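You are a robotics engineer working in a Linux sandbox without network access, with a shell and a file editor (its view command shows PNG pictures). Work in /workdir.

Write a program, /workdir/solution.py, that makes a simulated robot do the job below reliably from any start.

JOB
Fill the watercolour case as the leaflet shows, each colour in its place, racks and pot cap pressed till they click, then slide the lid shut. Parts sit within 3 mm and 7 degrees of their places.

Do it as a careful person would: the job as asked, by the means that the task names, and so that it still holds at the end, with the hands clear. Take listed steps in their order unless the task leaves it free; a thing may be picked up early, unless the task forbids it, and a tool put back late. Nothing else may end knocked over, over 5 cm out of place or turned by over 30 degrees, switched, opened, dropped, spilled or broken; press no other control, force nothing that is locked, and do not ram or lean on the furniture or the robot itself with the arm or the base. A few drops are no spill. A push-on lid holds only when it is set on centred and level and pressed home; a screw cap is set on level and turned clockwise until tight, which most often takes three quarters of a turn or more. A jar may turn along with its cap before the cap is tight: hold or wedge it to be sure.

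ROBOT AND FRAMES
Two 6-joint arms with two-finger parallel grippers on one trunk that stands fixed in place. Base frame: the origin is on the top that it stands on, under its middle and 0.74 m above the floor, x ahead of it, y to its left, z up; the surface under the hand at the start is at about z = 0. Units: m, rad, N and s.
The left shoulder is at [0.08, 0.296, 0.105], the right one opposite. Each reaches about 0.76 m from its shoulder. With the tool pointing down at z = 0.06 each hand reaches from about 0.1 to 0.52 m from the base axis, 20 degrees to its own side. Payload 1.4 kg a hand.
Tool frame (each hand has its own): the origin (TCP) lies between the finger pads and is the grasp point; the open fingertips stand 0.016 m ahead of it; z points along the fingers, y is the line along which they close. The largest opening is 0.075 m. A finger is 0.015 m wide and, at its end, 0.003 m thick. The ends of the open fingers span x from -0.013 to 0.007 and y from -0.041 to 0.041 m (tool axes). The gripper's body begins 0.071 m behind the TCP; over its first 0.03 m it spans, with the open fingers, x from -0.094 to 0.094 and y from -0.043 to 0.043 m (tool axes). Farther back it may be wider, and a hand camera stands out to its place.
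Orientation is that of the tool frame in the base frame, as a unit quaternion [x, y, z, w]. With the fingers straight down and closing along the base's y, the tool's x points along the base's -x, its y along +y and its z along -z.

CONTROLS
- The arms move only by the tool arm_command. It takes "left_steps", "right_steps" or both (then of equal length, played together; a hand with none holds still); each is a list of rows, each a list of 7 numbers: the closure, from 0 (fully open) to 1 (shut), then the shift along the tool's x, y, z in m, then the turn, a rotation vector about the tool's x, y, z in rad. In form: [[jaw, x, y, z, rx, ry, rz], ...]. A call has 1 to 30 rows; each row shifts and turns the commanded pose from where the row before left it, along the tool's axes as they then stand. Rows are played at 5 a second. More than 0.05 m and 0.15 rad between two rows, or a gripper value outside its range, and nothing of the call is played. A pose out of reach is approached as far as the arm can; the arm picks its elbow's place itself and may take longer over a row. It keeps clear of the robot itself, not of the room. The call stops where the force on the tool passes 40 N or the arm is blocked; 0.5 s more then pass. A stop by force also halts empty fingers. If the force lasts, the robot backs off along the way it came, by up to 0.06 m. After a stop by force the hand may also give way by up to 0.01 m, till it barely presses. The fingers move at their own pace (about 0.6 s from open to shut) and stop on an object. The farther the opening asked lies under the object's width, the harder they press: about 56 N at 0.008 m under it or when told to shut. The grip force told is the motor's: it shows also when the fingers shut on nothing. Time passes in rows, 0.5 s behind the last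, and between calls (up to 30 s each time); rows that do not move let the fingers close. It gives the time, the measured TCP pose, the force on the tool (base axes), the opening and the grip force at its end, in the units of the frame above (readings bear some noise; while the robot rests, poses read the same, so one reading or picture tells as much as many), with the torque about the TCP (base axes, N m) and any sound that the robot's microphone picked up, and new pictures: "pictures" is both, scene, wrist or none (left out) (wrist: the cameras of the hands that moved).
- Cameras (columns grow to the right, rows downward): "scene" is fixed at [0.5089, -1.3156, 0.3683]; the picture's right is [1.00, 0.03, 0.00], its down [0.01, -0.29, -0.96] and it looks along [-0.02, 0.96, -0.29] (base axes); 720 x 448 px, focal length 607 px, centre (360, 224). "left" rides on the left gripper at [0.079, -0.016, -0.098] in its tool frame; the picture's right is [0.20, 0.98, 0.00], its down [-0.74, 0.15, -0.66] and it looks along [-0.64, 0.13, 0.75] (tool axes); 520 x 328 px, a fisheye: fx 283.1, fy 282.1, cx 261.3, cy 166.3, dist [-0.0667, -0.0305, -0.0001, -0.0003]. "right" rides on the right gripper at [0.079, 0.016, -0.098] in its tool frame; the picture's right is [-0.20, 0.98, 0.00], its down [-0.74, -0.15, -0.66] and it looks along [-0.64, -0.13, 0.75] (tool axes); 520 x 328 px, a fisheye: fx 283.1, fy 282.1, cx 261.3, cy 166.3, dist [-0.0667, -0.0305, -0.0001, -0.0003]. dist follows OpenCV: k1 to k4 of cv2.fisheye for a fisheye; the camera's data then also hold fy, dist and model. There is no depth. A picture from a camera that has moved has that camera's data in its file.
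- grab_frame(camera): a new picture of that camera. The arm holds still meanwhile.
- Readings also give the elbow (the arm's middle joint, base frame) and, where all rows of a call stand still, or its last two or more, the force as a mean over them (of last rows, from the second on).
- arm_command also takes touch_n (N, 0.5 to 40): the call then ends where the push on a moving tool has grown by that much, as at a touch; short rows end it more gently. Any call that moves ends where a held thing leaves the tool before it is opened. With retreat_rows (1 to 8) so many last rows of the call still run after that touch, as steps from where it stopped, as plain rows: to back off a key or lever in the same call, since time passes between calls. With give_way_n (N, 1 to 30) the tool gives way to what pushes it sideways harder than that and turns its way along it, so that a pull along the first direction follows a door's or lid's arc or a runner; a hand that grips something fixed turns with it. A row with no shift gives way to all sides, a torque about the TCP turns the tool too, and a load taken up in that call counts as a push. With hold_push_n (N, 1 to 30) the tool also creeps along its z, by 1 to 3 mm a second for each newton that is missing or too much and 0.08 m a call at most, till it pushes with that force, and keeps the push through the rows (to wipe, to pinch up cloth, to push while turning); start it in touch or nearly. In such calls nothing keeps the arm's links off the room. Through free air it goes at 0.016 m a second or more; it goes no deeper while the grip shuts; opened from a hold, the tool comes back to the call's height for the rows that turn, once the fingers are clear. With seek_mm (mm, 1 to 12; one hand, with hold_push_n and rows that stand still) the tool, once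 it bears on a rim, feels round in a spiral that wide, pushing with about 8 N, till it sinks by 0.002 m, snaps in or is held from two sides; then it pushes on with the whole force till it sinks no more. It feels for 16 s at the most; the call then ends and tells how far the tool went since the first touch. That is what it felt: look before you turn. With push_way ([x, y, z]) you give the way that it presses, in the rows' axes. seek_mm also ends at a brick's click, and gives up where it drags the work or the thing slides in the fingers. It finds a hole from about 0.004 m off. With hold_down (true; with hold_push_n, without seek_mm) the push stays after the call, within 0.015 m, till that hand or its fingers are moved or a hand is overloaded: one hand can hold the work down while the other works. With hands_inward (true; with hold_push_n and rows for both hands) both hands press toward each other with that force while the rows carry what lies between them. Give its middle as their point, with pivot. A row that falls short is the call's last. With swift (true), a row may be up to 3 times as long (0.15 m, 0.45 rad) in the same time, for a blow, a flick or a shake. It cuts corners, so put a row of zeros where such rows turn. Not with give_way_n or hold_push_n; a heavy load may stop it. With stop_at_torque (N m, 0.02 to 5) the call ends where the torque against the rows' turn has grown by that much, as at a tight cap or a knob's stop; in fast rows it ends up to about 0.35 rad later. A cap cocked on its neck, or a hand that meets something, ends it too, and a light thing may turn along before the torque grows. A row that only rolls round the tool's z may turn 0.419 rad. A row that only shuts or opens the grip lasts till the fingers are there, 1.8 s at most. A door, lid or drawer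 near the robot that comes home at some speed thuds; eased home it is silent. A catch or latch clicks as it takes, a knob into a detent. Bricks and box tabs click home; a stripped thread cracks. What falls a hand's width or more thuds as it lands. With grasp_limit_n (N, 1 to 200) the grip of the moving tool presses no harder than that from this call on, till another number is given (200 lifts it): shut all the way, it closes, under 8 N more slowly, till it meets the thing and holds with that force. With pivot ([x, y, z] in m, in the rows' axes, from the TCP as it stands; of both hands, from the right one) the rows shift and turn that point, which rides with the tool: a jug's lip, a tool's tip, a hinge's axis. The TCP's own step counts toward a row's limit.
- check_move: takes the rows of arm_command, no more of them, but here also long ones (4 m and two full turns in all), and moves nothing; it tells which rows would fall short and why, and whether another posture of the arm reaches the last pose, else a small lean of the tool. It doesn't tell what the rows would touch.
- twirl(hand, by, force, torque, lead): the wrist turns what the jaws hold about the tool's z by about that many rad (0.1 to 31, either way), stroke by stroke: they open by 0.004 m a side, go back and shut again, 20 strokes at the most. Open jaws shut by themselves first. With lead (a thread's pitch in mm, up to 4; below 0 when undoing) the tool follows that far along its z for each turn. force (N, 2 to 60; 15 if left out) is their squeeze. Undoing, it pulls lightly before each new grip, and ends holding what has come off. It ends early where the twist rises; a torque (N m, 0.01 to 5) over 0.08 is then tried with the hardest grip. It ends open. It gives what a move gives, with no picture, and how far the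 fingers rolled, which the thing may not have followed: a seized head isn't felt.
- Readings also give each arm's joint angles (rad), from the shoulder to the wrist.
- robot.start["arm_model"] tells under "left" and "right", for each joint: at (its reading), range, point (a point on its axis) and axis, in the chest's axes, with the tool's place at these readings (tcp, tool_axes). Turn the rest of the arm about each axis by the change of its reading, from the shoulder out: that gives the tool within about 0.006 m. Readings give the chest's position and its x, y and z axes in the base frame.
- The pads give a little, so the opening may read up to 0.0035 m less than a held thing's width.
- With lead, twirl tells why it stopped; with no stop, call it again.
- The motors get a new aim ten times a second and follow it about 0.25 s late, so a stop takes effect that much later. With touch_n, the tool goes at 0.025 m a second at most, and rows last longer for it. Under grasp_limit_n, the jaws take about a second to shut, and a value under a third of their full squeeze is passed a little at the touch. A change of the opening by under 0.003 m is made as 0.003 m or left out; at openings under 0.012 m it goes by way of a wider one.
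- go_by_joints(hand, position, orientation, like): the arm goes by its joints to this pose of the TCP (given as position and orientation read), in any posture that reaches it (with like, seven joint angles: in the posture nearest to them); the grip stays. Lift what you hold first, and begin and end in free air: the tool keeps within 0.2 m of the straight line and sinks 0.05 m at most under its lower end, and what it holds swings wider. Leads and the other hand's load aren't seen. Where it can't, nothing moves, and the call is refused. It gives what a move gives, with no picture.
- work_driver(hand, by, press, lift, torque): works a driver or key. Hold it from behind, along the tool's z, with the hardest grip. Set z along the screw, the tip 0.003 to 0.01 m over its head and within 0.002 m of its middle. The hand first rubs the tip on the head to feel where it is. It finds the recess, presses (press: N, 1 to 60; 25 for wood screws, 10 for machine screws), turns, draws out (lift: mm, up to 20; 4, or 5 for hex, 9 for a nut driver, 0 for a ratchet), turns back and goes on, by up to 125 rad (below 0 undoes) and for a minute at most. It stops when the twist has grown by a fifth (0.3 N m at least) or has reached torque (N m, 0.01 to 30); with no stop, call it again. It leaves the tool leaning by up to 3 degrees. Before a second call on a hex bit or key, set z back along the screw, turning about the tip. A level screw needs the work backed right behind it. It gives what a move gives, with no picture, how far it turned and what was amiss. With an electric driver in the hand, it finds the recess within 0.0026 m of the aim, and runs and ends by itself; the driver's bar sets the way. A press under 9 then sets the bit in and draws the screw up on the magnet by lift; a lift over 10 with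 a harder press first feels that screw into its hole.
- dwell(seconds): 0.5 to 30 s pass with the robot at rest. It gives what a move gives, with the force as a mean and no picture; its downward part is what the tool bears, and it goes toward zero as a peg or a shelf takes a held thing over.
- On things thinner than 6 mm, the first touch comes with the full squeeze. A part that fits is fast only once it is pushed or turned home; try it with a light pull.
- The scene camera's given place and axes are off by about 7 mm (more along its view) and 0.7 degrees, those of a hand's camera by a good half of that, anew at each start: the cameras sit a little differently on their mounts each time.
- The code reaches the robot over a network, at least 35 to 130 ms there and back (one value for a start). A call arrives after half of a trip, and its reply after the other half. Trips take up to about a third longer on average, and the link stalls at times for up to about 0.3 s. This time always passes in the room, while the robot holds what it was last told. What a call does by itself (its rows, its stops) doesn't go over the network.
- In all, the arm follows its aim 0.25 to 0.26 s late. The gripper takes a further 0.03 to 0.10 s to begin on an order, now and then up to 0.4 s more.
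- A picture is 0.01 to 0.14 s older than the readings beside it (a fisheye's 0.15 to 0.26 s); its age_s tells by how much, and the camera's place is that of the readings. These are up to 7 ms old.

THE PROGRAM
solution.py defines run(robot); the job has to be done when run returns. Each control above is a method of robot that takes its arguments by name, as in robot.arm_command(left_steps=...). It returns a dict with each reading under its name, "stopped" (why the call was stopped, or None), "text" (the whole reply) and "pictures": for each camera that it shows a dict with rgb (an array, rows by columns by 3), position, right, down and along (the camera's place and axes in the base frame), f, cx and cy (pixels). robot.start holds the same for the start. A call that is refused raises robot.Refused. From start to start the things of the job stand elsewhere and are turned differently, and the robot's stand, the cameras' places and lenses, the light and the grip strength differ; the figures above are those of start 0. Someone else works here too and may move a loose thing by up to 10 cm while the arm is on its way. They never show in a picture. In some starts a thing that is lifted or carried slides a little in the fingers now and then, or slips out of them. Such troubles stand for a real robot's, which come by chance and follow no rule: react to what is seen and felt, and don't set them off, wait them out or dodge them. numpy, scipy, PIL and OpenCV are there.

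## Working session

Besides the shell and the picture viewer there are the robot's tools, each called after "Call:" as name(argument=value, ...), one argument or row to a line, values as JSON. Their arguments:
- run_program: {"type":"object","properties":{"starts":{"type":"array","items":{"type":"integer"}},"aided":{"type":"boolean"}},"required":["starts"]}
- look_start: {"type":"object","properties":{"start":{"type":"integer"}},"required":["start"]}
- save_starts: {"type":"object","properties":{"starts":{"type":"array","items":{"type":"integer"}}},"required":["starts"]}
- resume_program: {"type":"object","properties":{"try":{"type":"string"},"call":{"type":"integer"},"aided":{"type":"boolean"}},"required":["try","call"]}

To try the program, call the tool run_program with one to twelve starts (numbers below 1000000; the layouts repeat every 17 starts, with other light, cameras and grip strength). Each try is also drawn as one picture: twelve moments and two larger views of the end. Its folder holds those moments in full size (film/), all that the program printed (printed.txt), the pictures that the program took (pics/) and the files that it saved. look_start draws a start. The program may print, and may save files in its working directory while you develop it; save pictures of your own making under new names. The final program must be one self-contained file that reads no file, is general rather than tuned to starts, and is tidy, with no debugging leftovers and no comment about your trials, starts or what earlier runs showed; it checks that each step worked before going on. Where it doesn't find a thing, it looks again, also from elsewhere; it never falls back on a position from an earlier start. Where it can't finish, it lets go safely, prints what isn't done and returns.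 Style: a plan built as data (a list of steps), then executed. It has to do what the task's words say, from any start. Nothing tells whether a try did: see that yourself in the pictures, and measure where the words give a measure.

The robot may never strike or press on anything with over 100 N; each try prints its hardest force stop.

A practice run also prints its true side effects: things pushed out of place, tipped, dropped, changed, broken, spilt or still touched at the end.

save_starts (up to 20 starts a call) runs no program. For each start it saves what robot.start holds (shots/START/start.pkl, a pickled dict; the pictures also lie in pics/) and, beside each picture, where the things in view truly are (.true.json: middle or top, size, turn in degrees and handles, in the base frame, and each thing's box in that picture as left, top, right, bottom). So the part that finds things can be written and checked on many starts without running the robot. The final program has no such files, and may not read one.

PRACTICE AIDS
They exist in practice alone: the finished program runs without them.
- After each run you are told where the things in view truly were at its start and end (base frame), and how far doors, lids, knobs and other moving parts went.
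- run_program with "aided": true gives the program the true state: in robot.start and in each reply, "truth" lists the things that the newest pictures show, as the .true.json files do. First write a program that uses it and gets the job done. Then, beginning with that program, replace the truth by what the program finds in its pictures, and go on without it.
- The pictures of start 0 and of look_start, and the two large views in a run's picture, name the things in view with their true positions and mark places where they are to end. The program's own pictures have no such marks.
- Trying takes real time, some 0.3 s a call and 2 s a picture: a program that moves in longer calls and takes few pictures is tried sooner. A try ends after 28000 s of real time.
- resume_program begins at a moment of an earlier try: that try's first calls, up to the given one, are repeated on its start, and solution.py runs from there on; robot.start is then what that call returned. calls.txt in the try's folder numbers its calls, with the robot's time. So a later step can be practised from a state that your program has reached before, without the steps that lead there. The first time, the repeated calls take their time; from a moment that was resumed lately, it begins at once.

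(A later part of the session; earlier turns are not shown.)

```bash
cd /workdir && cat src/b_vision.py
```

```text
# ---------------------------------------------------------------- pictures

class View:
    """A picture, its lens, the camera's pose T and the pixels that show nothing of use."""

    def __init__(self, picture):
        self.rgb = np.asarray(picture["rgb"])
        self.focal = np.array([picture["f"], picture.get("fy", picture["f"])])
        self.centre = np.array([picture["cx"], picture["cy"]])
        self.dist = picture.get("dist")
        axes = np.array([picture["right"], picture["down"], picture["along"]]).T
        self.T = pose(picture["position"], Rotation.from_matrix(axes).as_matrix())
        rows, columns = np.indices(self.rgb.shape[:2])
        self.off_lens = np.zeros(self.rgb.shape[:2], bool)
        if self.dist is not None:
            self.off_lens = np.hypot(columns - self.centre[0], rows - self.centre[1]) > 0.88 * self.focal[0]
        self.blocked = self.off_lens.copy()
        self.gain = np.ones(3, np.float32)
        self._tone = None

    @property
    def eye(self):
        return self.T[:3, 3]

    @property
    def tone(self):
        """The white-balanced picture on a square-root scale, on which grain is about even."""
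        if self._tone is None:
            smooth = cv2.GaussianBlur(self.rgb.astype(np.float32), (0, 0), 0.6)
            self._tone = np.sqrt(smooth * self.gain + 4)
        return self._tone

    def balance(self, gain):
        self.gain, self._tone = np.float32(gain), None

    def project(self, points):
        local = (points - self.T[:3, 3]) @ self.T[:3, :3]
        if self.dist is None:
            return local[..., :2] / np.maximum(local[..., 2:], 1e-3) * self.focal + self.centre
        radius = np.hypot(local[..., 0], local[..., 1]) + 1e-12
        angle = np.arctan2(radius, local[..., 2])
        bent = np.minimum(angle, 1.2) ** 2
        bent = angle * np.polyval([*self.dist[::-1], 1], bent)
        return local[..., :2] * (bent / radius)[..., None] * self.focal + self.centre

    def sees(self, pixels, blocked=None):
        blocked = self.blocked if blocked is None else blocked
        u, v = np.round(pixels[..., 0]).astype(int), np.round(pixels[..., 1]).astype(int)
        height, width = blocked.shape
        inside = (u > 1) & (u < width - 2) & (v > 1) & (v < height - 2)
        return inside & ~blocked[np.clip(v, 0, height - 1), np.clip(u, 0, width - 1)]

    def cover(self, hulls, margin=2):
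        """The pixels covered by convex bodies, each given by its corners."""
        mask = np.zeros(self.blocked.shape, np.uint8)
        for corners in hulls:
            points = (corners[:, None] + np.linspace(0, 1, 5)[:, None, None, None]
                      * (corners[None] - corners[:, None])).reshape(-1, 3)
            points = points[unit(points - self.eye) @ self.T[:3, 2] > 0.2]
            if len(points) > 2:
                cv2.fillConvexPoly(mask, cv2.convexHull(np.int32(self.project(points) + 0.5)), 1)
        return cv2.dilate(mask, np.ones((2 * margin + 1,) * 2, np.uint8)) > 0

    def without(self, hulls):
        """The same view with these convex bodies in the way."""
        view = copy(self)
        view._tone, view.blocked = self.tone, self.blocked | self.cover(hulls, 1)
        return view

    def cover_balls(self, balls):
        mask = np.zeros(self.blocked.shape, np.uint8)
        rays = balls[:, :3] - self.eye
        for ball, ray, pixel in zip(balls, rays, self.project(balls[:, :3])):
            if unit(ray) @ self.T[:3, 2] > 0.3:
                radius = int(1.25 * self.focal[0] * ball[3] / norm(ray)) + 3
                cv2.circle(mask, (int(pixel[0]), int(pixel[1])), radius, 1, -1)
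        return mask > 0


def sample(image, pixels, how=cv2.INTER_LINEAR):
    grid = np.float32(pixels if pixels.ndim == 3 else pixels[None])
    values = cv2.remap(image, grid[..., 0], grid[..., 1], how, borderMode=cv2.BORDER_REPLICATE)
    return values if pixels.ndim == 3 else values[0]


def warmth(tone):
    """Log of red over blue: above zero on wood, below it on the boards."""
    return 2 * np.log(tone[..., 0] / tone[..., 2])


def likeness(tone, colour):
    """From 0 to 1, how much pixels look like a colour, lit or in shadow."""
    ratio = 2 * np.log(tone / colour)
    light = ratio.mean(-1, keepdims=True)
    spread = 0.12 + 0.35 * np.std(2 * np.log(colour))
    return np.exp(-((ratio - light) ** 2).mean(-1) / (2 * spread ** 2) - light[..., 0] ** 2 / (2 * 0.55 ** 2))


# ---------------------------------------------------------------- wire models
# A wire is an array of rows (point, tangent, look). Seen from outside, the face that an edge
# bounds lies to the left of its tangent, and the look tells how that face shows against the rest.

ANY, BRIGHT, DARK, LINE, PAINTED, WARM, COOL = range(7)


def edge(a, b, look=ANY, step=4.0):
    """Samples along a straight edge given in mm."""
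    a, b = np.array(a, float), np.array(b, float)
    count = max(2, int(round(norm(b - a) / step)))
    along = (np.arange(count)[:, None] + 0.5) / count
    return np.c_[MM * (a + along * (b - a)), np.tile(unit(b - a), (count, 1)), np.full(count, look)]


def loop(corners, look, step=4.0):
    return np.vstack([edge(a, b, look, step) for a, b in zip(corners, np.roll(corners, -1, 0))])


def rectangle(half_x, half_y, z, x=0.0, y=0.0):
    return np.array([[x + i * half_x, y + j * half_y, z] for i, j in ((1, -1), (1, 1), (-1, 1), (-1, -1))])


def ring(radius, z, look, x=0.0, y=0.0, count=32):
    c, s = np.cos(np.arange(count) * 2 * np.pi / count), np.sin(np.arange(count) * 2 * np.pi / count)
    return np.c_[MM * (x + radius * c), MM * (y + radius * s), np.full(count, MM * z), -s, c, 0 * c, np.full(count, look)]


def facing(wire, eye):
    """Which samples of a level, anticlockwise outline lie on sides that the eye sees."""
    return (np.cross(wire[:, 3:6], UP) * (eye - wire[:, :3])).sum(1) > 0


def silhouette(half_x, half_y, low, high, eye, look, step):
    """The level edges that outline an upright box: low on the near sides, high on the far ones."""
    wire = loop(rectangle(half_x, half_y, high), look, step)
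    wire[facing(wire, eye), 2] = MM * low
    return wire


def behind(points, eye, boxes):
    """Which points are hidden from the eye by any of the boxes (low, high; mm)."""
    way = eye - points
    way[np.abs(way) < 1e-9] = 1e-9
    hidden = np.zeros(len(points), bool)
    for low, high in boxes:
        a, b = (MM * (np.array(low) + 0.2) - points) / way, (MM * (np.array(high) - 0.2) - points) / way
        hidden |= np.minimum(np.maximum(a, b).min(1), 1) > np.maximum(np.minimum(a, b).max(1), 0)
    return hidden


def box_corners(low, high):
    return np.array([[x, y, z] for x in (low[0], high[0]) for y in (low[1], high[1]) for z in (low[2], high[2])])


# The case in mm: x runs to its open end, y to the row of warm colours.
CASE_LENGTH, CASE_WIDTH, CASE_HEIGHT = 128, 75, 51
INNER_LENGTH, INNER_WIDTH, SILL, FLOOR, DECK, DECK_EDGE = 120, 65, 41.6, 13, 18.4, 44
GROOVE = (42.7, 47.2)
POT_SEAT, WELL_SEATS = (83, 27.8), ((64, -30.1), (102, -30.1))
RACK_SEATS = ((-41.7, 26), (-41.7, -26))
CASE_WALLS = [((-CASE_LENGTH, INNER_WIDTH, 0), (CASE_LENGTH, CASE_WIDTH, CASE_HEIGHT)),
              ((-CASE_LENGTH, -CASE_WIDTH, 0), (CASE_LENGTH, -INNER_WIDTH, CASE_HEIGHT)),
              ((-CASE_LENGTH, -CASE_WIDTH, 0), (-INNER_LENGTH, CASE_WIDTH, CASE_HEIGHT)),
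              ((INNER_LENGTH, -CASE_WIDTH, 0), (CASE_LENGTH, CASE_WIDTH, SILL)),
              ((-CASE_LENGTH, -CASE_WIDTH, 0), (CASE_LENGTH, CASE_WIDTH, FLOOR)),
              ((DECK_EDGE, -CASE_WIDTH, 0), (CASE_LENGTH, CASE_WIDTH, DECK))]
BOARD_SIZE, BOARD_HEIGHT = (156.4, 132), 6
LEAFLET_WIDTH, LEAFLET_TOP = 211.5, (146, 266)


def case_outline(eye, up=UP):
    wire = silhouette(CASE_LENGTH, CASE_WIDTH, 0, CASE_HEIGHT, eye, WARM, 5)
    sill = (wire[:, 0] > MM * (CASE_LENGTH - 0.1)) & (np.abs(wire[:, 1]) < MM * INNER_WIDTH) & (wire[:, 2] > 0)
    wire[sill, 2] = MM * SILL
    return wire[~behind(wire[:, :3], eye, CASE_WALLS)]


def case_edges():
    a, b, top, x, y = CASE_LENGTH, CASE_WIDTH, CASE_HEIGHT, INNER_LENGTH, INNER_WIDTH
    lines = [((a, b, top), (-a, b, top)), ((-a, b, top), (-a, -b, top)), ((-a, -b, top), (a, -b, top)),
             ((a, -y, SILL), (a, y, SILL)), ((x, -y, SILL), (x, y, SILL))]
    floor = [((DECK_EDGE, y, FLOOR), (-x, y, FLOOR)), ((-x, y, FLOOR), (-x, -y, FLOOR)),
             ((-x, -y, FLOOR), (DECK_EDGE, -y, FLOOR)), ((DECK_EDGE, -y, DECK), (x, -y, DECK)),
             ((x, -y, DECK), (x, y, DECK)), ((x, y, DECK), (DECK_EDGE, y, DECK))]
    return np.vstack([edge(*line) for line in lines] + [edge(*line, BRIGHT) for line in floor]
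                     + [loop(rectangle(a, b, 0), DARK, 6)])


CASE_EDGES = case_edges()
CASE_MOUTH = loop(rectangle(INNER_LENGTH, INNER_WIDTH, CASE_HEIGHT)[::-1], ANY)
CASE_MOUTH = CASE_MOUTH[CASE_MOUTH[:, 0] < MM * (INNER_LENGTH - 0.1)]


def case_wire(eye, up=UP):
    seats = [ring(19.5, DECK, DARK, *POT_SEAT)] + [ring(16.5, DECK, DARK, *seat) for seat in WELL_SEATS]
    mouth = CASE_MOUTH.copy()
    inside = facing(mouth, eye)     # there the groove's lower edge shows better than the rim
    mouth[inside, 2], mouth[inside, 6] = MM * GROOVE[0], DARK
    wire = np.vstack([CASE_EDGES, mouth] + seats)
    return wire[~behind(wire[:, :3], eye, CASE_WALLS)]


def board_outline(eye, up=UP):
    return silhouette(*BOARD_SIZE, 0, BOARD_HEIGHT, eye, COOL, 6)


def board_wire(eye, up=UP):
    wire = silhouette(*BOARD_SIZE, 0, BOARD_HEIGHT, eye, DARK, 5)
    wire[wire[:, 2] > 0, 6] = ANY
    return wire


def leaflet_corners():
    (back, top), half = LEAFLET_TOP, LEAFLET_WIDTH
    return np.array([[0, half, 0], [0, -half, 0], [back, -half, top], [back, half, top]], float)


def leaflet_wire(eye, up=UP):
    return loop(leaflet_corners(), BRIGHT, 8)


PAN_BODY, PAINT = (10, 15, 10.5), (9.5, 14.5, 12.7)


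def pan_wire(eye, up=UP):
    """The paint's outline and the edges of the white body, whichever way up the pan lies."""
    wires = []
    if eye[2] > MM * PAINT[2] + 0.15 * norm(eye):
        wires.append(silhouette(*PAINT[:2], PAN_BODY[2], PAINT[2], eye, PAINTED, 2.2))
    half = np.array(PAN_BODY) / (1, 1, 2)
    middle = half * UP
    shown = {(axis, sign): sign * (eye[axis] / MM - middle[axis]) > half[axis] + 0.06 * norm(eye) / MM
             for axis in range(3) for sign in (1, -1)}
    for (axis, sign), visible in shown.items():
        if not visible or (axis, sign) == (2, 1):
            continue
        normal, u = sign * np.eye(3)[axis], np.eye(3)[(axis + 1) % 3]
        for out in (u, np.cross(normal, u), -u, -np.cross(normal, u)):
            other = (int(np.argmax(np.abs(out))), int(round(out.sum())))
            along, spot = np.cross(normal, out) * half, middle + (normal + out) * half
            if normal @ up > 0.7:
                wires.append(edge(spot - along, spot + along, BRIGHT, 2.2))
                if other == (2, 1) and not wires[0][0, 6] == PAINTED:
                    spot = (normal + UP) * PAINT
                    wires.append(edge(spot - 0.9 * along, spot + 0.9 * along, ANY, 2.2))
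            elif not shown[other] and other != (2, 1):
                wires.append(edge(spot - along, spot + along, ANY, 3))
    return np.vstack(wires)


RACK, CELL, CELL_PITCH, CELL_FLOOR = (61.5, 18.5, 10), (10.6, 15.6), 24, 2


def rack_top():
    cells = [loop(rectangle(*CELL, RACK[2], CELL_PITCH * i)[::-1], BRIGHT, 3.5) for i in range(-2, 3)]
    return np.vstack([loop(rectangle(*RACK), BRIGHT, 3)] + cells)


RACK_TOP = rack_top()


def rack_wire(eye, up=UP):
    return RACK_TOP


WELL, POT, CAP = (16.2, 17), (18.8, 24), (20.7, 10)
WELL_MOUTH = 13.6


def cylinder_wire(radius, height, eye, top, bottom=ANY):
    """The outline of a cylinder; top and bottom are the looks of its ends when they face the eye."""
    wires = []
    for z, look, sign in ((height, top, 1), (0, bottom, -1)):
        end = ring(radius, z, look, count=44) * (1, 1, 1, sign, sign, 1, 1)
        if sign * (eye[2] - MM * z) < 0.1 * norm(eye):
            end = ring(radius, z, ANY)
            end = end[facing(end, eye)]
        wires.append(end)
    if norm(eye[:2]) > 2.5 * MM * radius:
        for sign in (1, -1):
            angle = np.arctan2(eye[1], eye[0]) + sign * np.arccos(MM * radius / norm(eye[:2]))
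            x, y = radius * np.cos(angle), radius * np.sin(angle)
            wires.append(edge((x, y, 0), (x, y, height), ANY, 3.5))
    return np.vstack(wires)


def well_wire(eye, up=UP):
    mouth = ring(WELL_MOUTH, WELL[1], BRIGHT) * (1, 1, 1, -1, -1, -1, 1)
    return np.vstack([cylinder_wire(*WELL, eye, BRIGHT, BRIGHT)] + [mouth] * bool(eye[2] > 0.3 * norm(eye)))


def pot_wire(eye, up=UP):
    return cylinder_wire(*POT, eye, ANY)


def cap_wire(eye, up=UP):
    return cylinder_wire(*CAP, eye, PAINTED, PAINTED)


BRUSH_RADIUS, BRUSH_BUTT, BRUSH_NECK, BRUSH_FERRULE, BRUSH_TIP = 4.5, -80, 41, 64.5, 80


def brush_wire(eye, up=UP):
    """The outline of the handle, ferrule and hair; the origin lies on the axis, x runs to the tip."""
    side = BRUSH_RADIUS * unit(np.cross(eye, (1, 0, 0)))
    top = BRUSH_RADIUS * unit(eye * (0, 1, 1))
    butt, neck, end, tip = np.outer([BRUSH_BUTT + BRUSH_RADIUS, BRUSH_NECK, BRUSH_FERRULE, BRUSH_TIP - 3], (1, 0, 0))
    away = BRUSH_RADIUS * unit(np.cross(eye - MM * butt, side))
    return np.vstack([edge(butt - side, neck - side, PAINTED), edge(neck + side, butt + side, PAINTED),
                      edge(neck + top - 0.5 * side, neck + top + 0.5 * side, PAINTED, 0.7),
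                      edge(butt + away + 0.25 * side, butt + away - 0.25 * side, PAINTED, 0.6),
                      edge(neck - side, end - side), edge(end + side, neck + side),
                      edge(end - side, tip - 0.4 * side, WARM, 1.5), edge(tip + 0.4 * side, end + side, WARM, 1.5)])


LID, LID_LINE, HANDLE = (123.5, 68.5, 4.4), (118.5, 61.6), (22, 7, 21)


def lid_wire(eye, up=UP):
    return np.vstack([loop(rectangle(*LID_LINE, LID[2]), LINE, 4), loop(rectangle(*HANDLE), ANY, 2)])


# A finger's outline in mm from its pad: down the outer front edge, over the tip, up the back of the pad.
FINGER_EDGES = np.array([[[7, 21.6, -45], [7, 7.45, -11.1]], [[7, 7.45, -11.1], [7, 2.8, 15]],
                         [[7, 2.5, 16], [7, 0, 16]], [[-13.7, 0, 5], [-39, 0, -33]]])


def finger_wire(gap, eye):
    wires, gap = [], gap if gap > 0.0005 else -0.002
    for sign in (1, -1):
        pad_shown = gap > 0.02 and sign * eye[1] < gap / 2 - 0.012
        for ends, step in zip(FINGER_EDGES[:3 + pad_shown], (2.1, 2.1, 0.5, 2.7)):
            wires.append(edge(*((ends + (0, gap / MM / 2, 0)) * (1, sign, 1))[::sign], DARK, step))
    return np.vstack(wires)


def finger_hulls(gap):
    tip = [[7, 0, 16], [7, 2.7, 16], [-6.5, 0, 16], [-6.5, 2.7, 16]]
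    knee = [[7, 0, -11], [7, 7.5, -11], [-24.5, 0, -11], [-24.5, 7.5, -11]]
    root = [[7, 0, -70], [7, 25, -70], [7, 23.5, -49], [-61, 0, -65], [-61, 20, -65]]
    hulls = [(np.array(piece) + (0, gap / MM / 2, 0)) * (1, sign, 1)
             for piece in (tip + knee, knee + root) for sign in (1, -1)]
    return [MM * hull for hull in hulls + [box_corners((-90, -62, -85), (7, 62, -61))]]


# ---------------------------------------------------------------- fitting a wire to a picture

@dataclass
class Fit:
    T: np.ndarray
    score: float        # share of the visible samples that lie on an edge
    count: int          # visible samples
    info: np.ndarray    # what the picture alone tells about a nudge of T


def edge_strength(view, pixels, normals, looks, reach, blocked, paint):
    """Edges of the right look across each sample: their offsets in pixels and strengths, 0 to 1."""
    coarse = max(1.0, reach / 8)
    steps = np.arange(-reach - 2.5 * coarse, reach + 2.6 * coarse, 0.5 * coarse)
    line = pixels[:, None] + steps[:, None] * normals[:, None]
    along = normals[:, None, ::-1] * (1.3, -1.3)
    profile = sum(sample(view.tone, line + k * along, cv2.INTER_CUBIC) for k in (-1, 0, 1)) / 3
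    profile = np.maximum(profile, 1)
    change = profile[:, 5:-3] - profile[:, 3:-5]
    grey = profile.mean(2)
    inner, outer = profile[:, 8:], profile[:, :-8]
    size, rise = norm(change) / np.sqrt(3), change.mean(2)
    strength, trust = size.copy(), np.ones_like(size)
    for look in np.unique(looks):
        rows = looks == look
        if look in (BRIGHT, DARK):
            strength[rows] = rise[rows] * (1 if look == BRIGHT else -1)
        elif look == LINE:
            ridge = grey[rows, 4:-4] - 0.5 * (grey[rows, 8:] + grey[rows, :-8])
            sides = grey[rows, 4:-4] - np.maximum(grey[rows, 8:], grey[rows, :-8])
            strength[rows], trust[rows] = ridge, ramp(sides / np.maximum(ridge, 0.01), -0.3, 0.3)
        elif look == PAINTED and paint is not None:
            like = likeness(inner[rows], paint)
            trust[rows] = like * ramp(like - likeness(outer[rows], paint), -0.2, 0.15)
        elif look in (WARM, COOL):
            mask = ramp((1 if look == WARM else -1) * warmth(profile[rows]), 0.1, 0.35)
            strength[rows] = 2 * (mask[:, 5:-3] - mask[:, 3:-5])
    free = view.sees(line, blocked)
    free = free[:, 2:-6] & free[:, 6:-2]
    before, here, after = strength[:, :-2], strength[:, 1:-1], strength[:, 2:]
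    peak = (here > before) & (here >= after) & (here > 0.06) & free[:, 1:-1]
    offsets = steps[5:-5] + 0.25 * coarse * (before - after) / np.minimum(before - 2 * here + after, -1e-9)
    here = np.maximum(here, 0)
    return np.where(peak, offsets, 0), peak * trust[:, 1:-1] * here ** 2 / (here ** 2 + 0.2 ** 2)


def fit(view, wire_of, T, spread, reaches=(8, 5, 3, 2), paint=None, blocked=None, hidden=None, start=None):
    """The pose near T at which a wire lies on the picture's edges.

    spread holds the doubt in T as six deviations or as a covariance, both for a nudge.
    """
    blocked = view.blocked if blocked is None else blocked
    prior = np.diag(1 / np.square(spread)) if np.ndim(spread) == 1 else np.linalg.inv(spread)
    now = T if start is None else start
    for reach in np.repeat(reaches, 2):
        wire = wire_of(apply(inv(now), view.eye), now[2, :3])
        points = apply(now, wire[:, :3])
        pixels = view.project(points)
        shown = view.sees(pixels, blocked)
        if hidden is not None:
            shown &= ~hidden(points, view.eye)
        if shown.sum() < 6:
            return Fit(now, 0.0, 0, np.zeros((6, 6)))
        wire, points, pixels = wire[shown], points[shown], pixels[shown]
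        slopes = np.stack([view.project(points + 1e-5 * e) - pixels for e in np.eye(3)], 2) / 1e-5
        tangents = unit(np.einsum("nij,nj->ni", slopes, wire[:, 3:6] @ now[:3, :3].T))
        normals = tangents[:, ::-1] * (1, -1)
        across = np.einsum("ni,nij->nj", normals, slopes)
        J = np.c_[across, np.cross(points - now[:3, 3], across)]
        offsets, strengths = edge_strength(view, pixels, normals, wire[:, 6], reach + 1, blocked, paint)
        step, rows, moved = np.zeros(6), np.arange(len(J)), between(T, now)
        for _ in range(5):
            misses = offsets - (J @ step)[:, None]
            weights = strengths * np.exp(-0.5 * (misses / (reach / 2.5)) ** 2)
            best = weights.argmax(1)
            weight = weights[rows, best] / (0.3 + 0.1 * reach) ** 2
            info = J.T @ (J * weight[:, None])
            step = np.linalg.solve(info + prior, J.T @ (weight * offsets[rows, best]) - prior @ moved)
        now = nudge(now, step)
    return Fit(now, float(weights[rows, best].mean()), len(J), info)
```

```bash
cd /workdir && cat src/e_calibration.py src/h_survey.py src/i_find.py vw.py dl.py t38.py
```

```text
# ---------------------------------------------------------------- calibration

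JOINT_NOISE = 0.001 * np.array([2, 2, 2, 3, 3, 3])
FIT_NOISE = np.diag([0.0003] * 3 + [0.0015] * 3) ** 2


@dataclass(eq=False)
class Landmark:
    """A thing that stands level on the table."""
    T: np.ndarray
    outline: object
    wire: object
    doubt: tuple = (0.04, 0.04, 0.1)


def both_parts(turn):
    """A turn applied to the shift and to the rotation of a nudge."""
    return np.kron(np.eye(2), turn[:3, :3])


class Calibration:
    """Least squares for the arms' errors and the landmarks' places from fits in many pictures."""

    def __init__(self, arms):
        self.arms, self.landmarks, self.guesses, self.sightings = arms, [], [], {}
        self.doubt = np.tile(ERROR_DOUBT, len(arms))
        self.covariance = np.diag(self.doubt ** 2)

    def add(self, landmark):
        self.landmarks.append(landmark)
        self.guesses.append(landmark.T)
        self.doubt = np.r_[self.doubt, landmark.doubt]
        self.covariance = block_diag(self.covariance, np.diag(np.square(landmark.doubt)))
        return landmark

    def model(self, view, landmark):
        """Where a landmark (None: the tool) should be, how the unknowns nudge it in the picture, and the noise."""
        T = view.tool if landmark is None else landmark.T
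        J, noise = np.zeros((6, len(self.doubt))), FIT_NOISE
        own = J[:, len(ERROR_DOUBT) * self.arms.index(view.arm):]
        camera = pose(view.eye, view.tool[:3, :3])
        own[:, MOUNT] = -np.c_[np.vstack([camera[:3, :3], np.zeros((3, 3))]), twists([camera] * 3, range(3), T[:3, 3])]
        if landmark is not None:
            joints = jacobian(view.arm.root, view.motor, T[:3, 3])
            own[:, OFFSETS], own[:, SAG] = -joints, -joints[:, 1:4] * levers(view.motor)
            first = len(ERROR_DOUBT) * len(self.arms) + 3 * self.landmarks.index(landmark)
            J[:, first:first + 3] = np.eye(6)[:, [0, 1, 5]]
            noise = noise + (joints * JOINT_NOISE ** 2) @ joints.T
        return T, J, noise

    def sight(self, view, landmark, coarse=False):
        """Fit a landmark (None: the fingers) in a picture, as far from its place as the doubt allows."""
        T, J, noise = self.model(view, landmark)
        spread = J @ self.covariance @ J.T + noise
        pixels = view.focal[0] * np.sqrt(np.trace(spread[:3, :3])) / norm(T[:3, 3] - view.eye)
        reaches = [r for r in (40, 24, 14, 8) if r < 3 * pixels] + [5, 3, 2]
        if landmark is None:
            found = fit(view, lambda eye, up: finger_wire(view.gap, eye), T, 4 * spread, reaches, blocked=view.off_lens)
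        elif coarse:
            found = fit(view, landmark.outline, T, 4 * spread, reaches[:-1])
        else:
            found = fit(view, landmark.wire, T, 4 * spread, reaches)
        self.sightings.pop((view, landmark), None)
        if found.count >= 25 and found.score > 0.4:
            turn = both_parts(view.T)
            self.sightings[view, landmark] = inv(view.T) @ found.T, turn.T @ found.info @ turn * (0.01 if coarse else 0.1)
        return found

    def solve(self, rounds=4):
        for _ in range(rounds):
            moved = [between(guess, landmark.T)[[0, 1, 5]] for guess, landmark in zip(self.guesses, self.landmarks)]
            H = np.diag(self.doubt ** -2)
            g = -H @ np.concatenate([arm.errors for arm in self.arms] + moved)
            self.misfits = {}
            for (view, landmark), (seen, info) in self.sightings.items():
                view.arm.locate(view)
                T, J, noise = self.model(view, landmark)
                turn = both_parts(view.T)
                info = turn @ info @ turn.T
                weight, miss = np.linalg.solve(np.eye(6) + info @ noise, info), between(T, view.T @ seen)
                doubt = J @ self.covariance @ J.T
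                misfit = self.misfits[view, landmark] = miss @ np.linalg.solve(np.eye(6) + weight @ doubt, weight) @ miss
                weight /= 1 + (misfit / 20) ** 2
                H, g = H + J.T @ weight @ J, g + J.T @ weight @ miss
            self.covariance = np.linalg.inv(H)
            steps = np.split(self.covariance @ g, np.cumsum([len(ERROR_DOUBT)] * len(self.arms) + [3] * len(self.landmarks)))
            for arm, step in zip(self.arms, steps):
                arm.errors = arm.errors + step
            for landmark, step in zip(self.landmarks, steps[len(self.arms):]):
                landmark.T = nudge(landmark.T, np.r_[step[:2], 0, 0, 0, step[2]])


# ---------------------------------------------------------------- looking over the bench

VIEWPOINTS = np.array([posture(*place) + (yaw * DEG, 0, 0, 0, 0, roll * DEG)
                       for place in ((0.16, 0.16, 5), (0.28, 0.17, 8), (0.40, 0.17, 12), (0.48, 0.17, 27), (0.55, 0.15, 38))
                       for yaw in range(-140, 141, 10) for roll in (0, 80, -80)])


def scan(room, arm, points, least, gaps=None):
    """Take pictures until one more would show fewer than least points that need it."""
    choices = VIEWPOINTS[room.clearance(arm, VIEWPOINTS, FULL_GAP) > HEADROOM]
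    shown = []
    for arm.probe.T in forward(arm.root, choices) @ arm.mount:
        rays = arm.probe.eye - points
        shown.append(arm.probe.sees(arm.probe.project(points)) * ramp(norm(rays), 0.46, 0.38) * ramp(unit(rays)[:, 2], 0.55, 0.68))
    need, shown, chosen, views = np.ones(len(points)), np.array(shown), [], []
    while np.minimum(shown, need).sum(1).max() >= least:
        best = np.minimum(shown, need).sum(1).argmax()
        chosen.append(best)
        need, shown[best] = np.maximum(need - 0.75 * shown[best], 0), 0
    while chosen:
        chosen.sort(key=lambda k: np.abs((choices[k] - arm.q) * (2, 1, 1, 1, 1, 0.7)).max())
        arm.opening = gaps[len(views) % len(gaps)] if gaps else arm.opening
        try:
            way = room.route(arm, choices[chosen.pop(0)])
        except Trouble:
            continue
        arm.follow(way, still=2)
        views.append(room.look(arm))
    return views


def bench_points(room):
    """Points all over the part of the table where things may lie."""
    x, y = combinations(np.arange(-0.54, 0.05, 0.03), np.arange(-0.51, 0.52, 0.03))
    points = apply(room.bench, np.c_[x, y, 0.01 + 0 * x])[(x < 0) | (np.abs(y) > 0.22)]
    reach = np.min([norm(points[:, :2] - arm.root[:2]) for arm in room.arms], 0)
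    return points[(reach > 0.06) & (reach < 0.8) & (norm(points[:, :2]) > 0.07)]


def showing(views, point, least=0.0):
    """The views that show a point, the best first."""
    return sorted((view for view in views if worth(view, point) > least), key=lambda view: -worth(view, point))


def calibrate(room, views):
    """Work out the arms' errors and where the boards, the case and the leaflet stand."""
    calibration = Calibration(room.arms)
    room.boards = [calibration.add(Landmark(room.bench @ place, board_outline, board_wire)) for place in BOARD_PLACES]

    def refine(landmarks, *passes):
        for coarse in passes:
            for view in views:
                view.arm.locate(view)
                for landmark in landmarks:
                    calibration.sight(view, landmark, coarse)
            calibration.solve(5)
        for view in views:
            view.arm.locate(view)
            view.arm.mask(view)

    for arm in room.arms:
        own = [view for view in views if view.arm is arm]
        if own:
            arm.gain = grey_gain(np.vstack([view.rgb for view in own]), np.vstack([~view.blocked for view in own]))
        for view in own[:6]:
            arm.locate(view)
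            calibration.sight(view, None)
            calibration.solve(1)
    refine([])
    refine(room.boards, True, True)
    T = find_case(views, room.bench)
    if T is None:
        raise Trouble("the case was not found")
    room.case = calibration.add(Landmark(T, case_outline, case_wire, (0.02, 0.02, 0.1)))
    refine(room.boards + [room.case], True, True)
    room.case.T = calibration.guesses[-1] = open_end(room.case.T, views)
    refine(room.boards + [room.case], False, False)
    T = find_leaflet(views, room.bench)
    if T is not None:
        room.leaflet, room.leaflet_doubt = T, (0.005, 0.005)
    return calibration


def open_end(T, views):
    """Of a pose of the case and the same turned end for end, the one that fits the pictures."""
    def agreement(T):
        fits = [fit(view, case_wire, T, (0.003,) * 3 + (0.01,) * 3) for view in showing(views, T[:3, 3])[:5]]
        return sum(found.score * found.count for found in fits)
    return max(T, T @ rot_z(np.pi), key=agreement)


# ---------------------------------------------------------------- finding the parts

VIEW_NOISE = np.diag([0.001, 0.001, 0.0004, 0.004, 0.004, 0.01]) ** 2
PLAN_HEIGHTS = MM * np.array([11, 15.5, 22, 30])


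def top_tone(view, kind, T):
    """The tone of the middle of a part's upper face, on the scale of the ground round it; None if hidden."""
    top = np.abs(T[2, :3]) > 0.7
    spots = np.c_[(*combinations(*([np.sign(T[2, k])] if top[k] else np.linspace(-0.55, 0.55, 5) for k in range(3))),)]
    middle = kind.middle - (0.02, 0, 0) * np.array(kind is BRUSH_KIND)
    face = view.project(apply(T, middle + spots * kind.half))
    ground = view.project(apply(T, middle) * (1, 1, 0) + ring(38, 0, ANY)[:, :3])
    face, ground = (sample(view.tone, pixels)[view.sees(pixels)] for pixels in (face, ground))
    return TABLE_TONE * np.median(face, 0) / np.median(ground.max(1)) if len(face) > 8 < len(ground) else None


def examine(kind, T, views, spread, reaches=(9, 6, 4, 2.5)):
    """A part as fitted near T in several views, scored by how well they bear it out."""
    doubt, scores, weights, tones = np.diag(np.square(spread)), [], [], []
    for view in views:
        found = fit(view, kind.wire, T, doubt + VIEW_NOISE, reaches, paint_at(view, kind, T))
        share = found.count / len(kind.wire(apply(inv(T), view.eye), T[2, :3]))
        if share < 0.3:
            continue
        scores.append(found.score)
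        weights.append(share ** 2 * (0.05 + worth(view, apply(T, kind.middle))))
        tones.append(top_tone(view, kind, found.T))
        if found.score > 0.3:
            T = nudge(T, doubt @ np.linalg.solve(doubt + VIEW_NOISE, between(T, found.T)))
            doubt = np.linalg.inv(np.linalg.inv(doubt) + np.linalg.solve(np.eye(6) + found.info @ VIEW_NOISE, found.info))
    tones = [tone for tone in tones if tone is not None]
    return Part(kind, T, np.dot(scores, weights) / (sum(weights) + 0.02), np.median(tones, 0) if tones else None)


def best_views(views, kind, T, count=3):
    corners = apply(T, np.vstack([kind.corners[:8], kind.middle]))
    worths = [worth(view, corners).mean() * view.sees(view.project(corners)).mean() ** 2 for view in views]
    return [views[k] for k in np.argsort(worths)[::-1][:count] if worths[k] > 0.15 * max(worths)]


def resting_part(room, kind, T, views):
    """The part that lies at about the level pose T, flat or leaning on an edge."""
    guesses = [room.settled(kind, T, grow) for grow in (0.002, -0.002)]
    views, parts = best_views(views, kind, guesses[0]), []
    for guess in guesses[:1 + (norm(between(*guesses)[3:]) > 0.05)]:
        spread = (0.003, 0.003, 0.0003, 0.008, 0.008, min(0.1, 0.003 / kind.half.max()))
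        if kind is LID_KIND or norm(between(T, guess)[3:]) > 0.03:
            spread = np.maximum(spread, (0, 0, 0.0015, 0.04, 0.04, 0))
        parts.append(examine(kind, guess, views, spread))
    return parts[-1] if parts[-1].score > parts[0].score + 0.04 else parts[0]


def merit(part):
    """A part's score, less for a wrong colour; this also names the paint of a pan."""
    if part.kind is LID_KIND:
        return part.score
    if part.tone is None:
        return part.score - 0.15
    tones = {None: TOP_TONES.get(part.kind.name)}
    if part.kind is PAN_KIND:
        tones = PAINTS if part.T[2, 2] > 0.7 else WHITE
    part.colour = min(tones, key=lambda name: unlike(part.tone, tones[name]))
    return part.score - 0.02 * max(0, unlike(part.tone, tones[part.colour]) - 4)


def candidates(room, views, kind, rest, plan_at):
    """Level poses at which a part may lie one way up, the likeliest first."""
    if kind is BRUSH_KIND:
        def red(tone):
            return ramp(np.log(tone[..., 0] / tone[..., 1:].max(-1)), 0.12, 0.25) * ramp(tone[..., 1] / tone[..., 2], 1.12, 1.06)
        return [T @ rot_z(end) @ shift(-MM * (BRUSH_BUTT + BRUSH_NECK) / 2) @ rest
                for T, length, width in blobs(views, red, room.bench, 0.016, 0.002, 1) if length > 0.04 > 2 * width for end in HALF_TURN]
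    wire = kind.wire(apply(inv(rest), 9 * UP), rest[2, :3])
    wire = np.c_[apply(rest, wire[:, :3]), wire[:, 3:6] @ rest[:3, :3].T]
    plan = plan_at(PLAN_HEIGHTS[np.abs(PLAN_HEIGHTS - np.median(wire[:, 2]) - MM * kind.propped).argmin()])
    standing = abs(rest[2, 2]) > 0.9
    return [level(T) @ rot_z(end) @ rest for T in plan.peaks(wire, 0 if kind.round and standing else np.pi)
            for end in HALF_TURN[:2 - standing]]


def find_parts(room, views, points):
    """Add to the room's parts those missing ones that the views show among the points."""
    plan_at = cache(lambda height: Mosaic(views, room.ground, points[:, :2].min(0), points[:, :2].max(0), height))

    def vacant(part):
        return not any(part.overlaps(other) or part.colour and part.colour == other.colour
                       for other in room.parts if other.kind is not LID_KIND)

    for kind in KINDS:
        def missing():
            return kind.count - sum(part.kind is kind for part in room.parts)

        found = []
        for rest in kind.rests if missing() else ():
            places = [T for T in candidates(room, views, kind, rest, plan_at) if vacant(Part(kind, T))]
            found += [resting_part(room, kind, T, views) for T in places[:2 * missing() + 8]]
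            for part in sorted(found, key=merit, reverse=True):
                least = 0.62 if part.T[2, 2] < 0.7 else 0.5 if rest is kind.rests[-1] else 0.57
                if missing() and merit(part) > least and vacant(part):
                    room.parts.append(part)
            if not missing():
                break
# vw.py RUN [-s scale] [-c cols] [-z half] [-n] calls... : logged views with overlays -> pics/a.png
from dbg import *
KN={k.name:k for k in KINDS}
def rundir(r): return r if '/' in str(r) else sorted(glob.glob('/workdir/runs/%s*'%r))[0]
def views_of(r):
    L=pickle.load(open(rundir(r)+'/log.pkl','rb'));out={}
    for e in L['views']:
        v=View(dict(rgb=e['rgb'],f=e['focal'][0],fy=e['focal'][1],cx=e['centre'][0],cy=e['centre'][1],dist=e['dist'],position=e['T'][:3,3],right=e['T'][:3,0],down=e['T'][:3,1],along=e['T'][:3,2]))
        v.balance(e['gain']);v.blocked=np.unpackbits(e['blocked'])[:v.blocked.size].reshape(v.blocked.shape)>0;v.tool,v.gap,v.e=e['tool'],e['gap'],e;out[e['call']]=v
    return out,L['log']
def crop(im,v,p,half,sc):
    u,r=(v.project(p)*sc).astype(int);h=int(half*sc);u=np.clip(u,h,im.shape[1]-h);r=np.clip(r,min(h,im.shape[0]//2),im.shape[0]-min(h,im.shape[0]//2))
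    return im[max(r-h,0):r+h,u-h:u+h]
if __name__=='__main__':
    import argparse
    ap=argparse.ArgumentParser();ap.add_argument('run');ap.add_argument('calls',nargs='*',type=int);ap.add_argument('-s',type=float,default=1);ap.add_argument('-c',type=int,default=2);ap.add_argument('-z',type=int,default=0);ap.add_argument('-n',action='store_true')
    a=ap.parse_intermixed_args();V,_=views_of(a.run);print(list(V));ims=[]
    for c in a.calls or V:
        v=V[c];im=canvas(v,a.s,.8)
        if not a.n:
            for k,T,col in v.e['parts']:
                if k!=v.e['held'] or norm(T[:3,3]-(v.tool@v.e['hold'])[:3,3])>.2: overlay(im,v,KN[k].wire,T,a.s)
            if v.e['held']: overlay(im,v,KN[v.e['held']].wire,v.tool@v.e['hold'],a.s,(255,0,255))
            overlay(im,v,case_wire,v.e['case'],a.s,(0,255,255))
        if a.z: im=crop(im,v,apply(v.tool,(0,0,.016)),a.z,a.s).copy()
        cv2.putText(im,str(c),(4,16),0,.55,(0,255,255),2);ims.append(im)
    sheet(ims,a.c)
# load a checkpoint offline
from vw import *
import lib,types
def loadck(run,name):
    class U(pickle.Unpickler):
        def persistent_load(s,n): return None if n=='SPY' else getattr(lib,n)
    return U(open(rundir(run)+'/ck_%s.pkl'%name,'rb')).load()[1]
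def mm(x): return '[%.1f %.1f %.1f | %.1f %.1f %.1f]'%(*(x[:3]/MM),*(x[3:]/DEG))
lib.note=lambda *a:print(*[mm(x) if isinstance(x,np.ndarray) and x.shape==(6,) else x for x in a])
import pickle,sys,glob,numpy as np
from lib import *
np.set_printoptions(precision=1,suppress=True)
L=pickle.load(open(glob.glob('runs/%s*/log.pkl'%sys.argv[1])[0],'rb'))['log']
names=sys.argv[2].split(',')
lo=int(sys.argv[3]) if len(sys.argv)>3 else 0
hi=int(sys.argv[4]) if len(sys.argv)>4 else 99999
C=None
for c,n,k,r in L:
    T=r.get('truth')
    if not T: continue
    for t in T:
        if t['name']=='watercolour case': C=flat(*t['centre'][:2],t['yaw']*DEG); cs=t
    if C is None or c<lo or c>hi: continue
    out=[]
    for t in T:
        if any(x in t['name'] for x in names):
            out.append('%s %s y%.1f t%s'%(t['name'],apply(inv(C),np.array(t['centre']))/MM,wrap(t['yaw']-cs['yaw'],180),t['tilt']))
    print(c,'case',np.array(cs['centre'])/MM,cs['yaw'],cs['tilt'],'|',' | '.join(out))
```

```bash
cd /workdir && ./build.sh && python vw.py 037 399 407 409 415 -s 1.6 -c 2; grep -n -i "lay\|brush\|held\|SEATED" runs/037_start9/notes.txt | tail -20
```

```text
[349, 351, 356, 361, 364, 366, 371, 377, 379, 381, 386, 392, 399, 401, 407, 409, 411, 415]
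9:356 held score 0.85 n 27 [0.6 0.1 -0.8 | -0.5 0.7 0.0]
19:371 held score 0.85 n 29 [-0.3 1.1 -1.1 | 0.5 -2.1 0.0]
25:377 SEATED 0.85 [-0.3 -1.2 -0.7 | -4.4 7.3 0.0] T(0.4 0.3 2.6 y67 t10)
34:386 held score 0.57 n 44 [1.0 -1.2 -1.1 | -0.1 -8.9 -0.0]
40:392 SEATED 0.85 [-0.4 -0.2 1.5 | -0.2 -2.4 -0.0] 
46:397 == brush left True
47:399 spot brush None ['0.67', '0.66'] [1.7 -0.0 -2.0 | -0.5 -0.0 -0.1]
49:401 spot brush None ['0.54'] [-1.6 -2.3 0.1 | -0.2 0.1 0.1]
54:407 held score 0.84 n 31 [-0.0 1.4 0.4 | -0.0 -1.2 0.3]
56:409 lay T(1.7 -1.9 20.0 y0 t5) [ 0.3 -0.1  1.1]
57:409 held score 0.37 n 31 [-0.0 -0.4 -0.8 | -0.0 2.2 -0.4]
59:411 lay T(-0.2 -3.1 6.0 y0 t6) [1.4 0.9 2.4]
61:415 SEATED 0.42 [0.6 -0.4 1.3 | -1.0 5.8 1.2] T(1.5 -4.1 1.0 y3 t19)
```

View /workdir/pics/a.png

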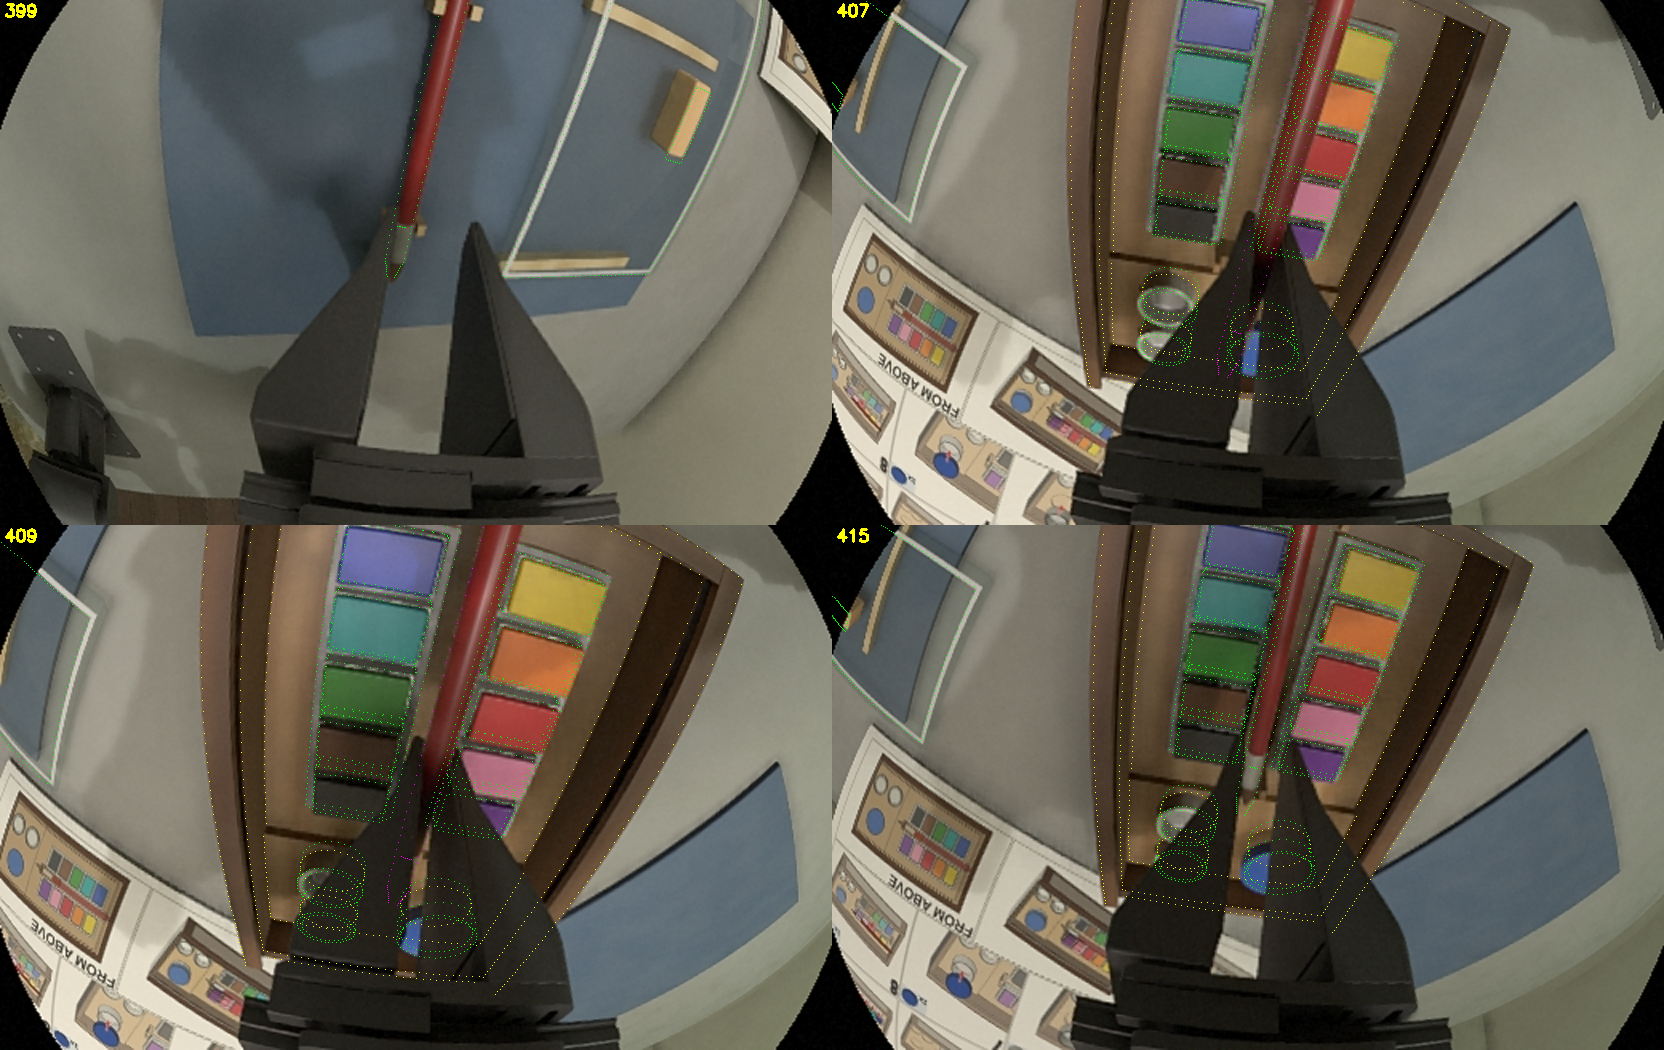

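```bash
cd /workdir && python t38.py 037 brush 390 420; python vw.py 037 401 407 409 411 415 -s 3 -c 3 -z 100; cat src/b_vision.py | sed -n 1,1p; python - <<'E'
import json,glob
for f in sorted(glob.glob('shots/9/pics/*.true.json'))[:1]:
    d=json.load(open(f)); 
    for t in (d if isinstance(d,list) else d.get('things',d)):
        if 'brush' in str(t) or 'case' in str(t) or 'lid' in str(t): print(t)
E
```

```text
390 case [352. 246.  26.] 31.0 0 | travel brush [-201.8 -248.5   18. ] y59.0 t11
391 case [352. 246.  26.] 31.0 0 | travel brush [-201.8 -248.5   18. ] y59.0 t11
392 case [352. 246.  26.] 31.0 0 | travel brush [-201.8 -248.5   18. ] y59.0 t11
393 case [352. 246.  26.] 31.0 0 | travel brush [-201.8 -248.5   18. ] y59.0 t11
394 case [352. 246.  26.] 31.0 0 | travel brush [-201.8 -248.5   18. ] y59.0 t11
395 case [352. 246.  26.] 31.0 0 | travel brush [-201.8 -248.5   18. ] y59.0 t11
396 case [352. 246.  26.] 31.0 0 | travel brush [-201.8 -248.5   18. ] y59.0 t11
397 case [352. 246.  26.] 31.0 0 | travel brush [-201.8 -248.5   18. ] y59.0 t11
398 case [352. 246.  26.] 31.0 0 | travel brush [-201.8 -248.5   18. ] y59.0 t11
399 case [352. 246.  26.] 31.0 0 | travel brush [-201.8 -248.5   18. ] y59.0 t11
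400 case [352. 246.  26.] 31.0 0 | travel brush [-201.8 -248.5   18. ] y59.0 t11
401 case [352. 246.  26.] 31.0 0 | travel brush [-201.8 -248.5   18. ] y59.0 t11
402 case [352. 246.  26.] 31.0 0 | travel brush [-201.8 -248.5   18. ] y59.0 t11
403 case [352. 246.  26.] 31.0 0 | travel brush [-201.8 -248.5   18. ] y59.0 t11
404 case [352. 246.  26.] 31.0 0 | travel brush [-201.  -249.1   18. ] y59.0 t10
405 case [352. 246.  26.] 31.0 0 | travel brush [-208.  -247.2   70. ] y59.0 t10
406 case [352. 246.  26.] 31.0 0 | travel brush [-43.4   1.6  92. ] y0.0 t5
407 case [352. 246.  26.] 31.0 0 | travel brush [-43.4   1.6  92. ] y0.0 t5
408 case [352. 246.  26.] 31.0 0 | travel brush [-39.6  -1.9  53. ] y0.0 t5
409 case [352. 246.  26.] 31.0 0 | travel brush [-39.6  -1.9  53. ] y0.0 t5
410 case [352. 246.  26.] 31.0 0 | travel brush [-41.5  -3.1  39. ] y0.0 t6
411 case [352. 246.  26.] 31.0 0 | travel brush [-41.5  -3.1  39. ] y0.0 t6
412 case [352. 246.  26.] 31.0 0 | travel brush [-41.5  -3.1  39. ] y0.0 t6
413 case [352. 246.  26.] 31.0 0 | travel brush [-41.3  -0.8  34. ] y0.0 t14
414 case [352. 246.  26.] 31.0 0 | travel brush [-39.8  -4.1  34. ] y3.0 t19
415 case [352. 246.  26.] 31.0 0 | travel brush [-39.8  -4.1  34. ] y3.0 t19
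[349, 351, 356, 361, 364, 366, 371, 377, 379, 381, 386, 392, 399, 401, 407, 409, 411, 415]
# ---------------------------------------------------------------- pictures
{'name': 'watercolour case', 'centre': [0.352, 0.247, 0.026], 'size': [0.256, 0.15, 0.051], 'yaw': 31.0, 'tilt': 0, 'foot_top_z': [0.0, 0.051], 'box': [-13, 8, 96, 244]}
{'name': 'travel brush', 'centre': [0.307, -0.071, 0.018], 'size': [0.157, 0.009, 0.009], 'yaw': -90.0, 'tilt': 11, 'foot_top_z': [0.013, 0.024]}
{'name': 'sliding lid', 'centre': [0.433, -0.031, 0.025], 'size': [0.247, 0.137, 0.021], 'yaw': 89.0, 'tilt': 0, 'foot_top_z': [0.014, 0.035], 'box': [-16, 152, -2, 190]}
```

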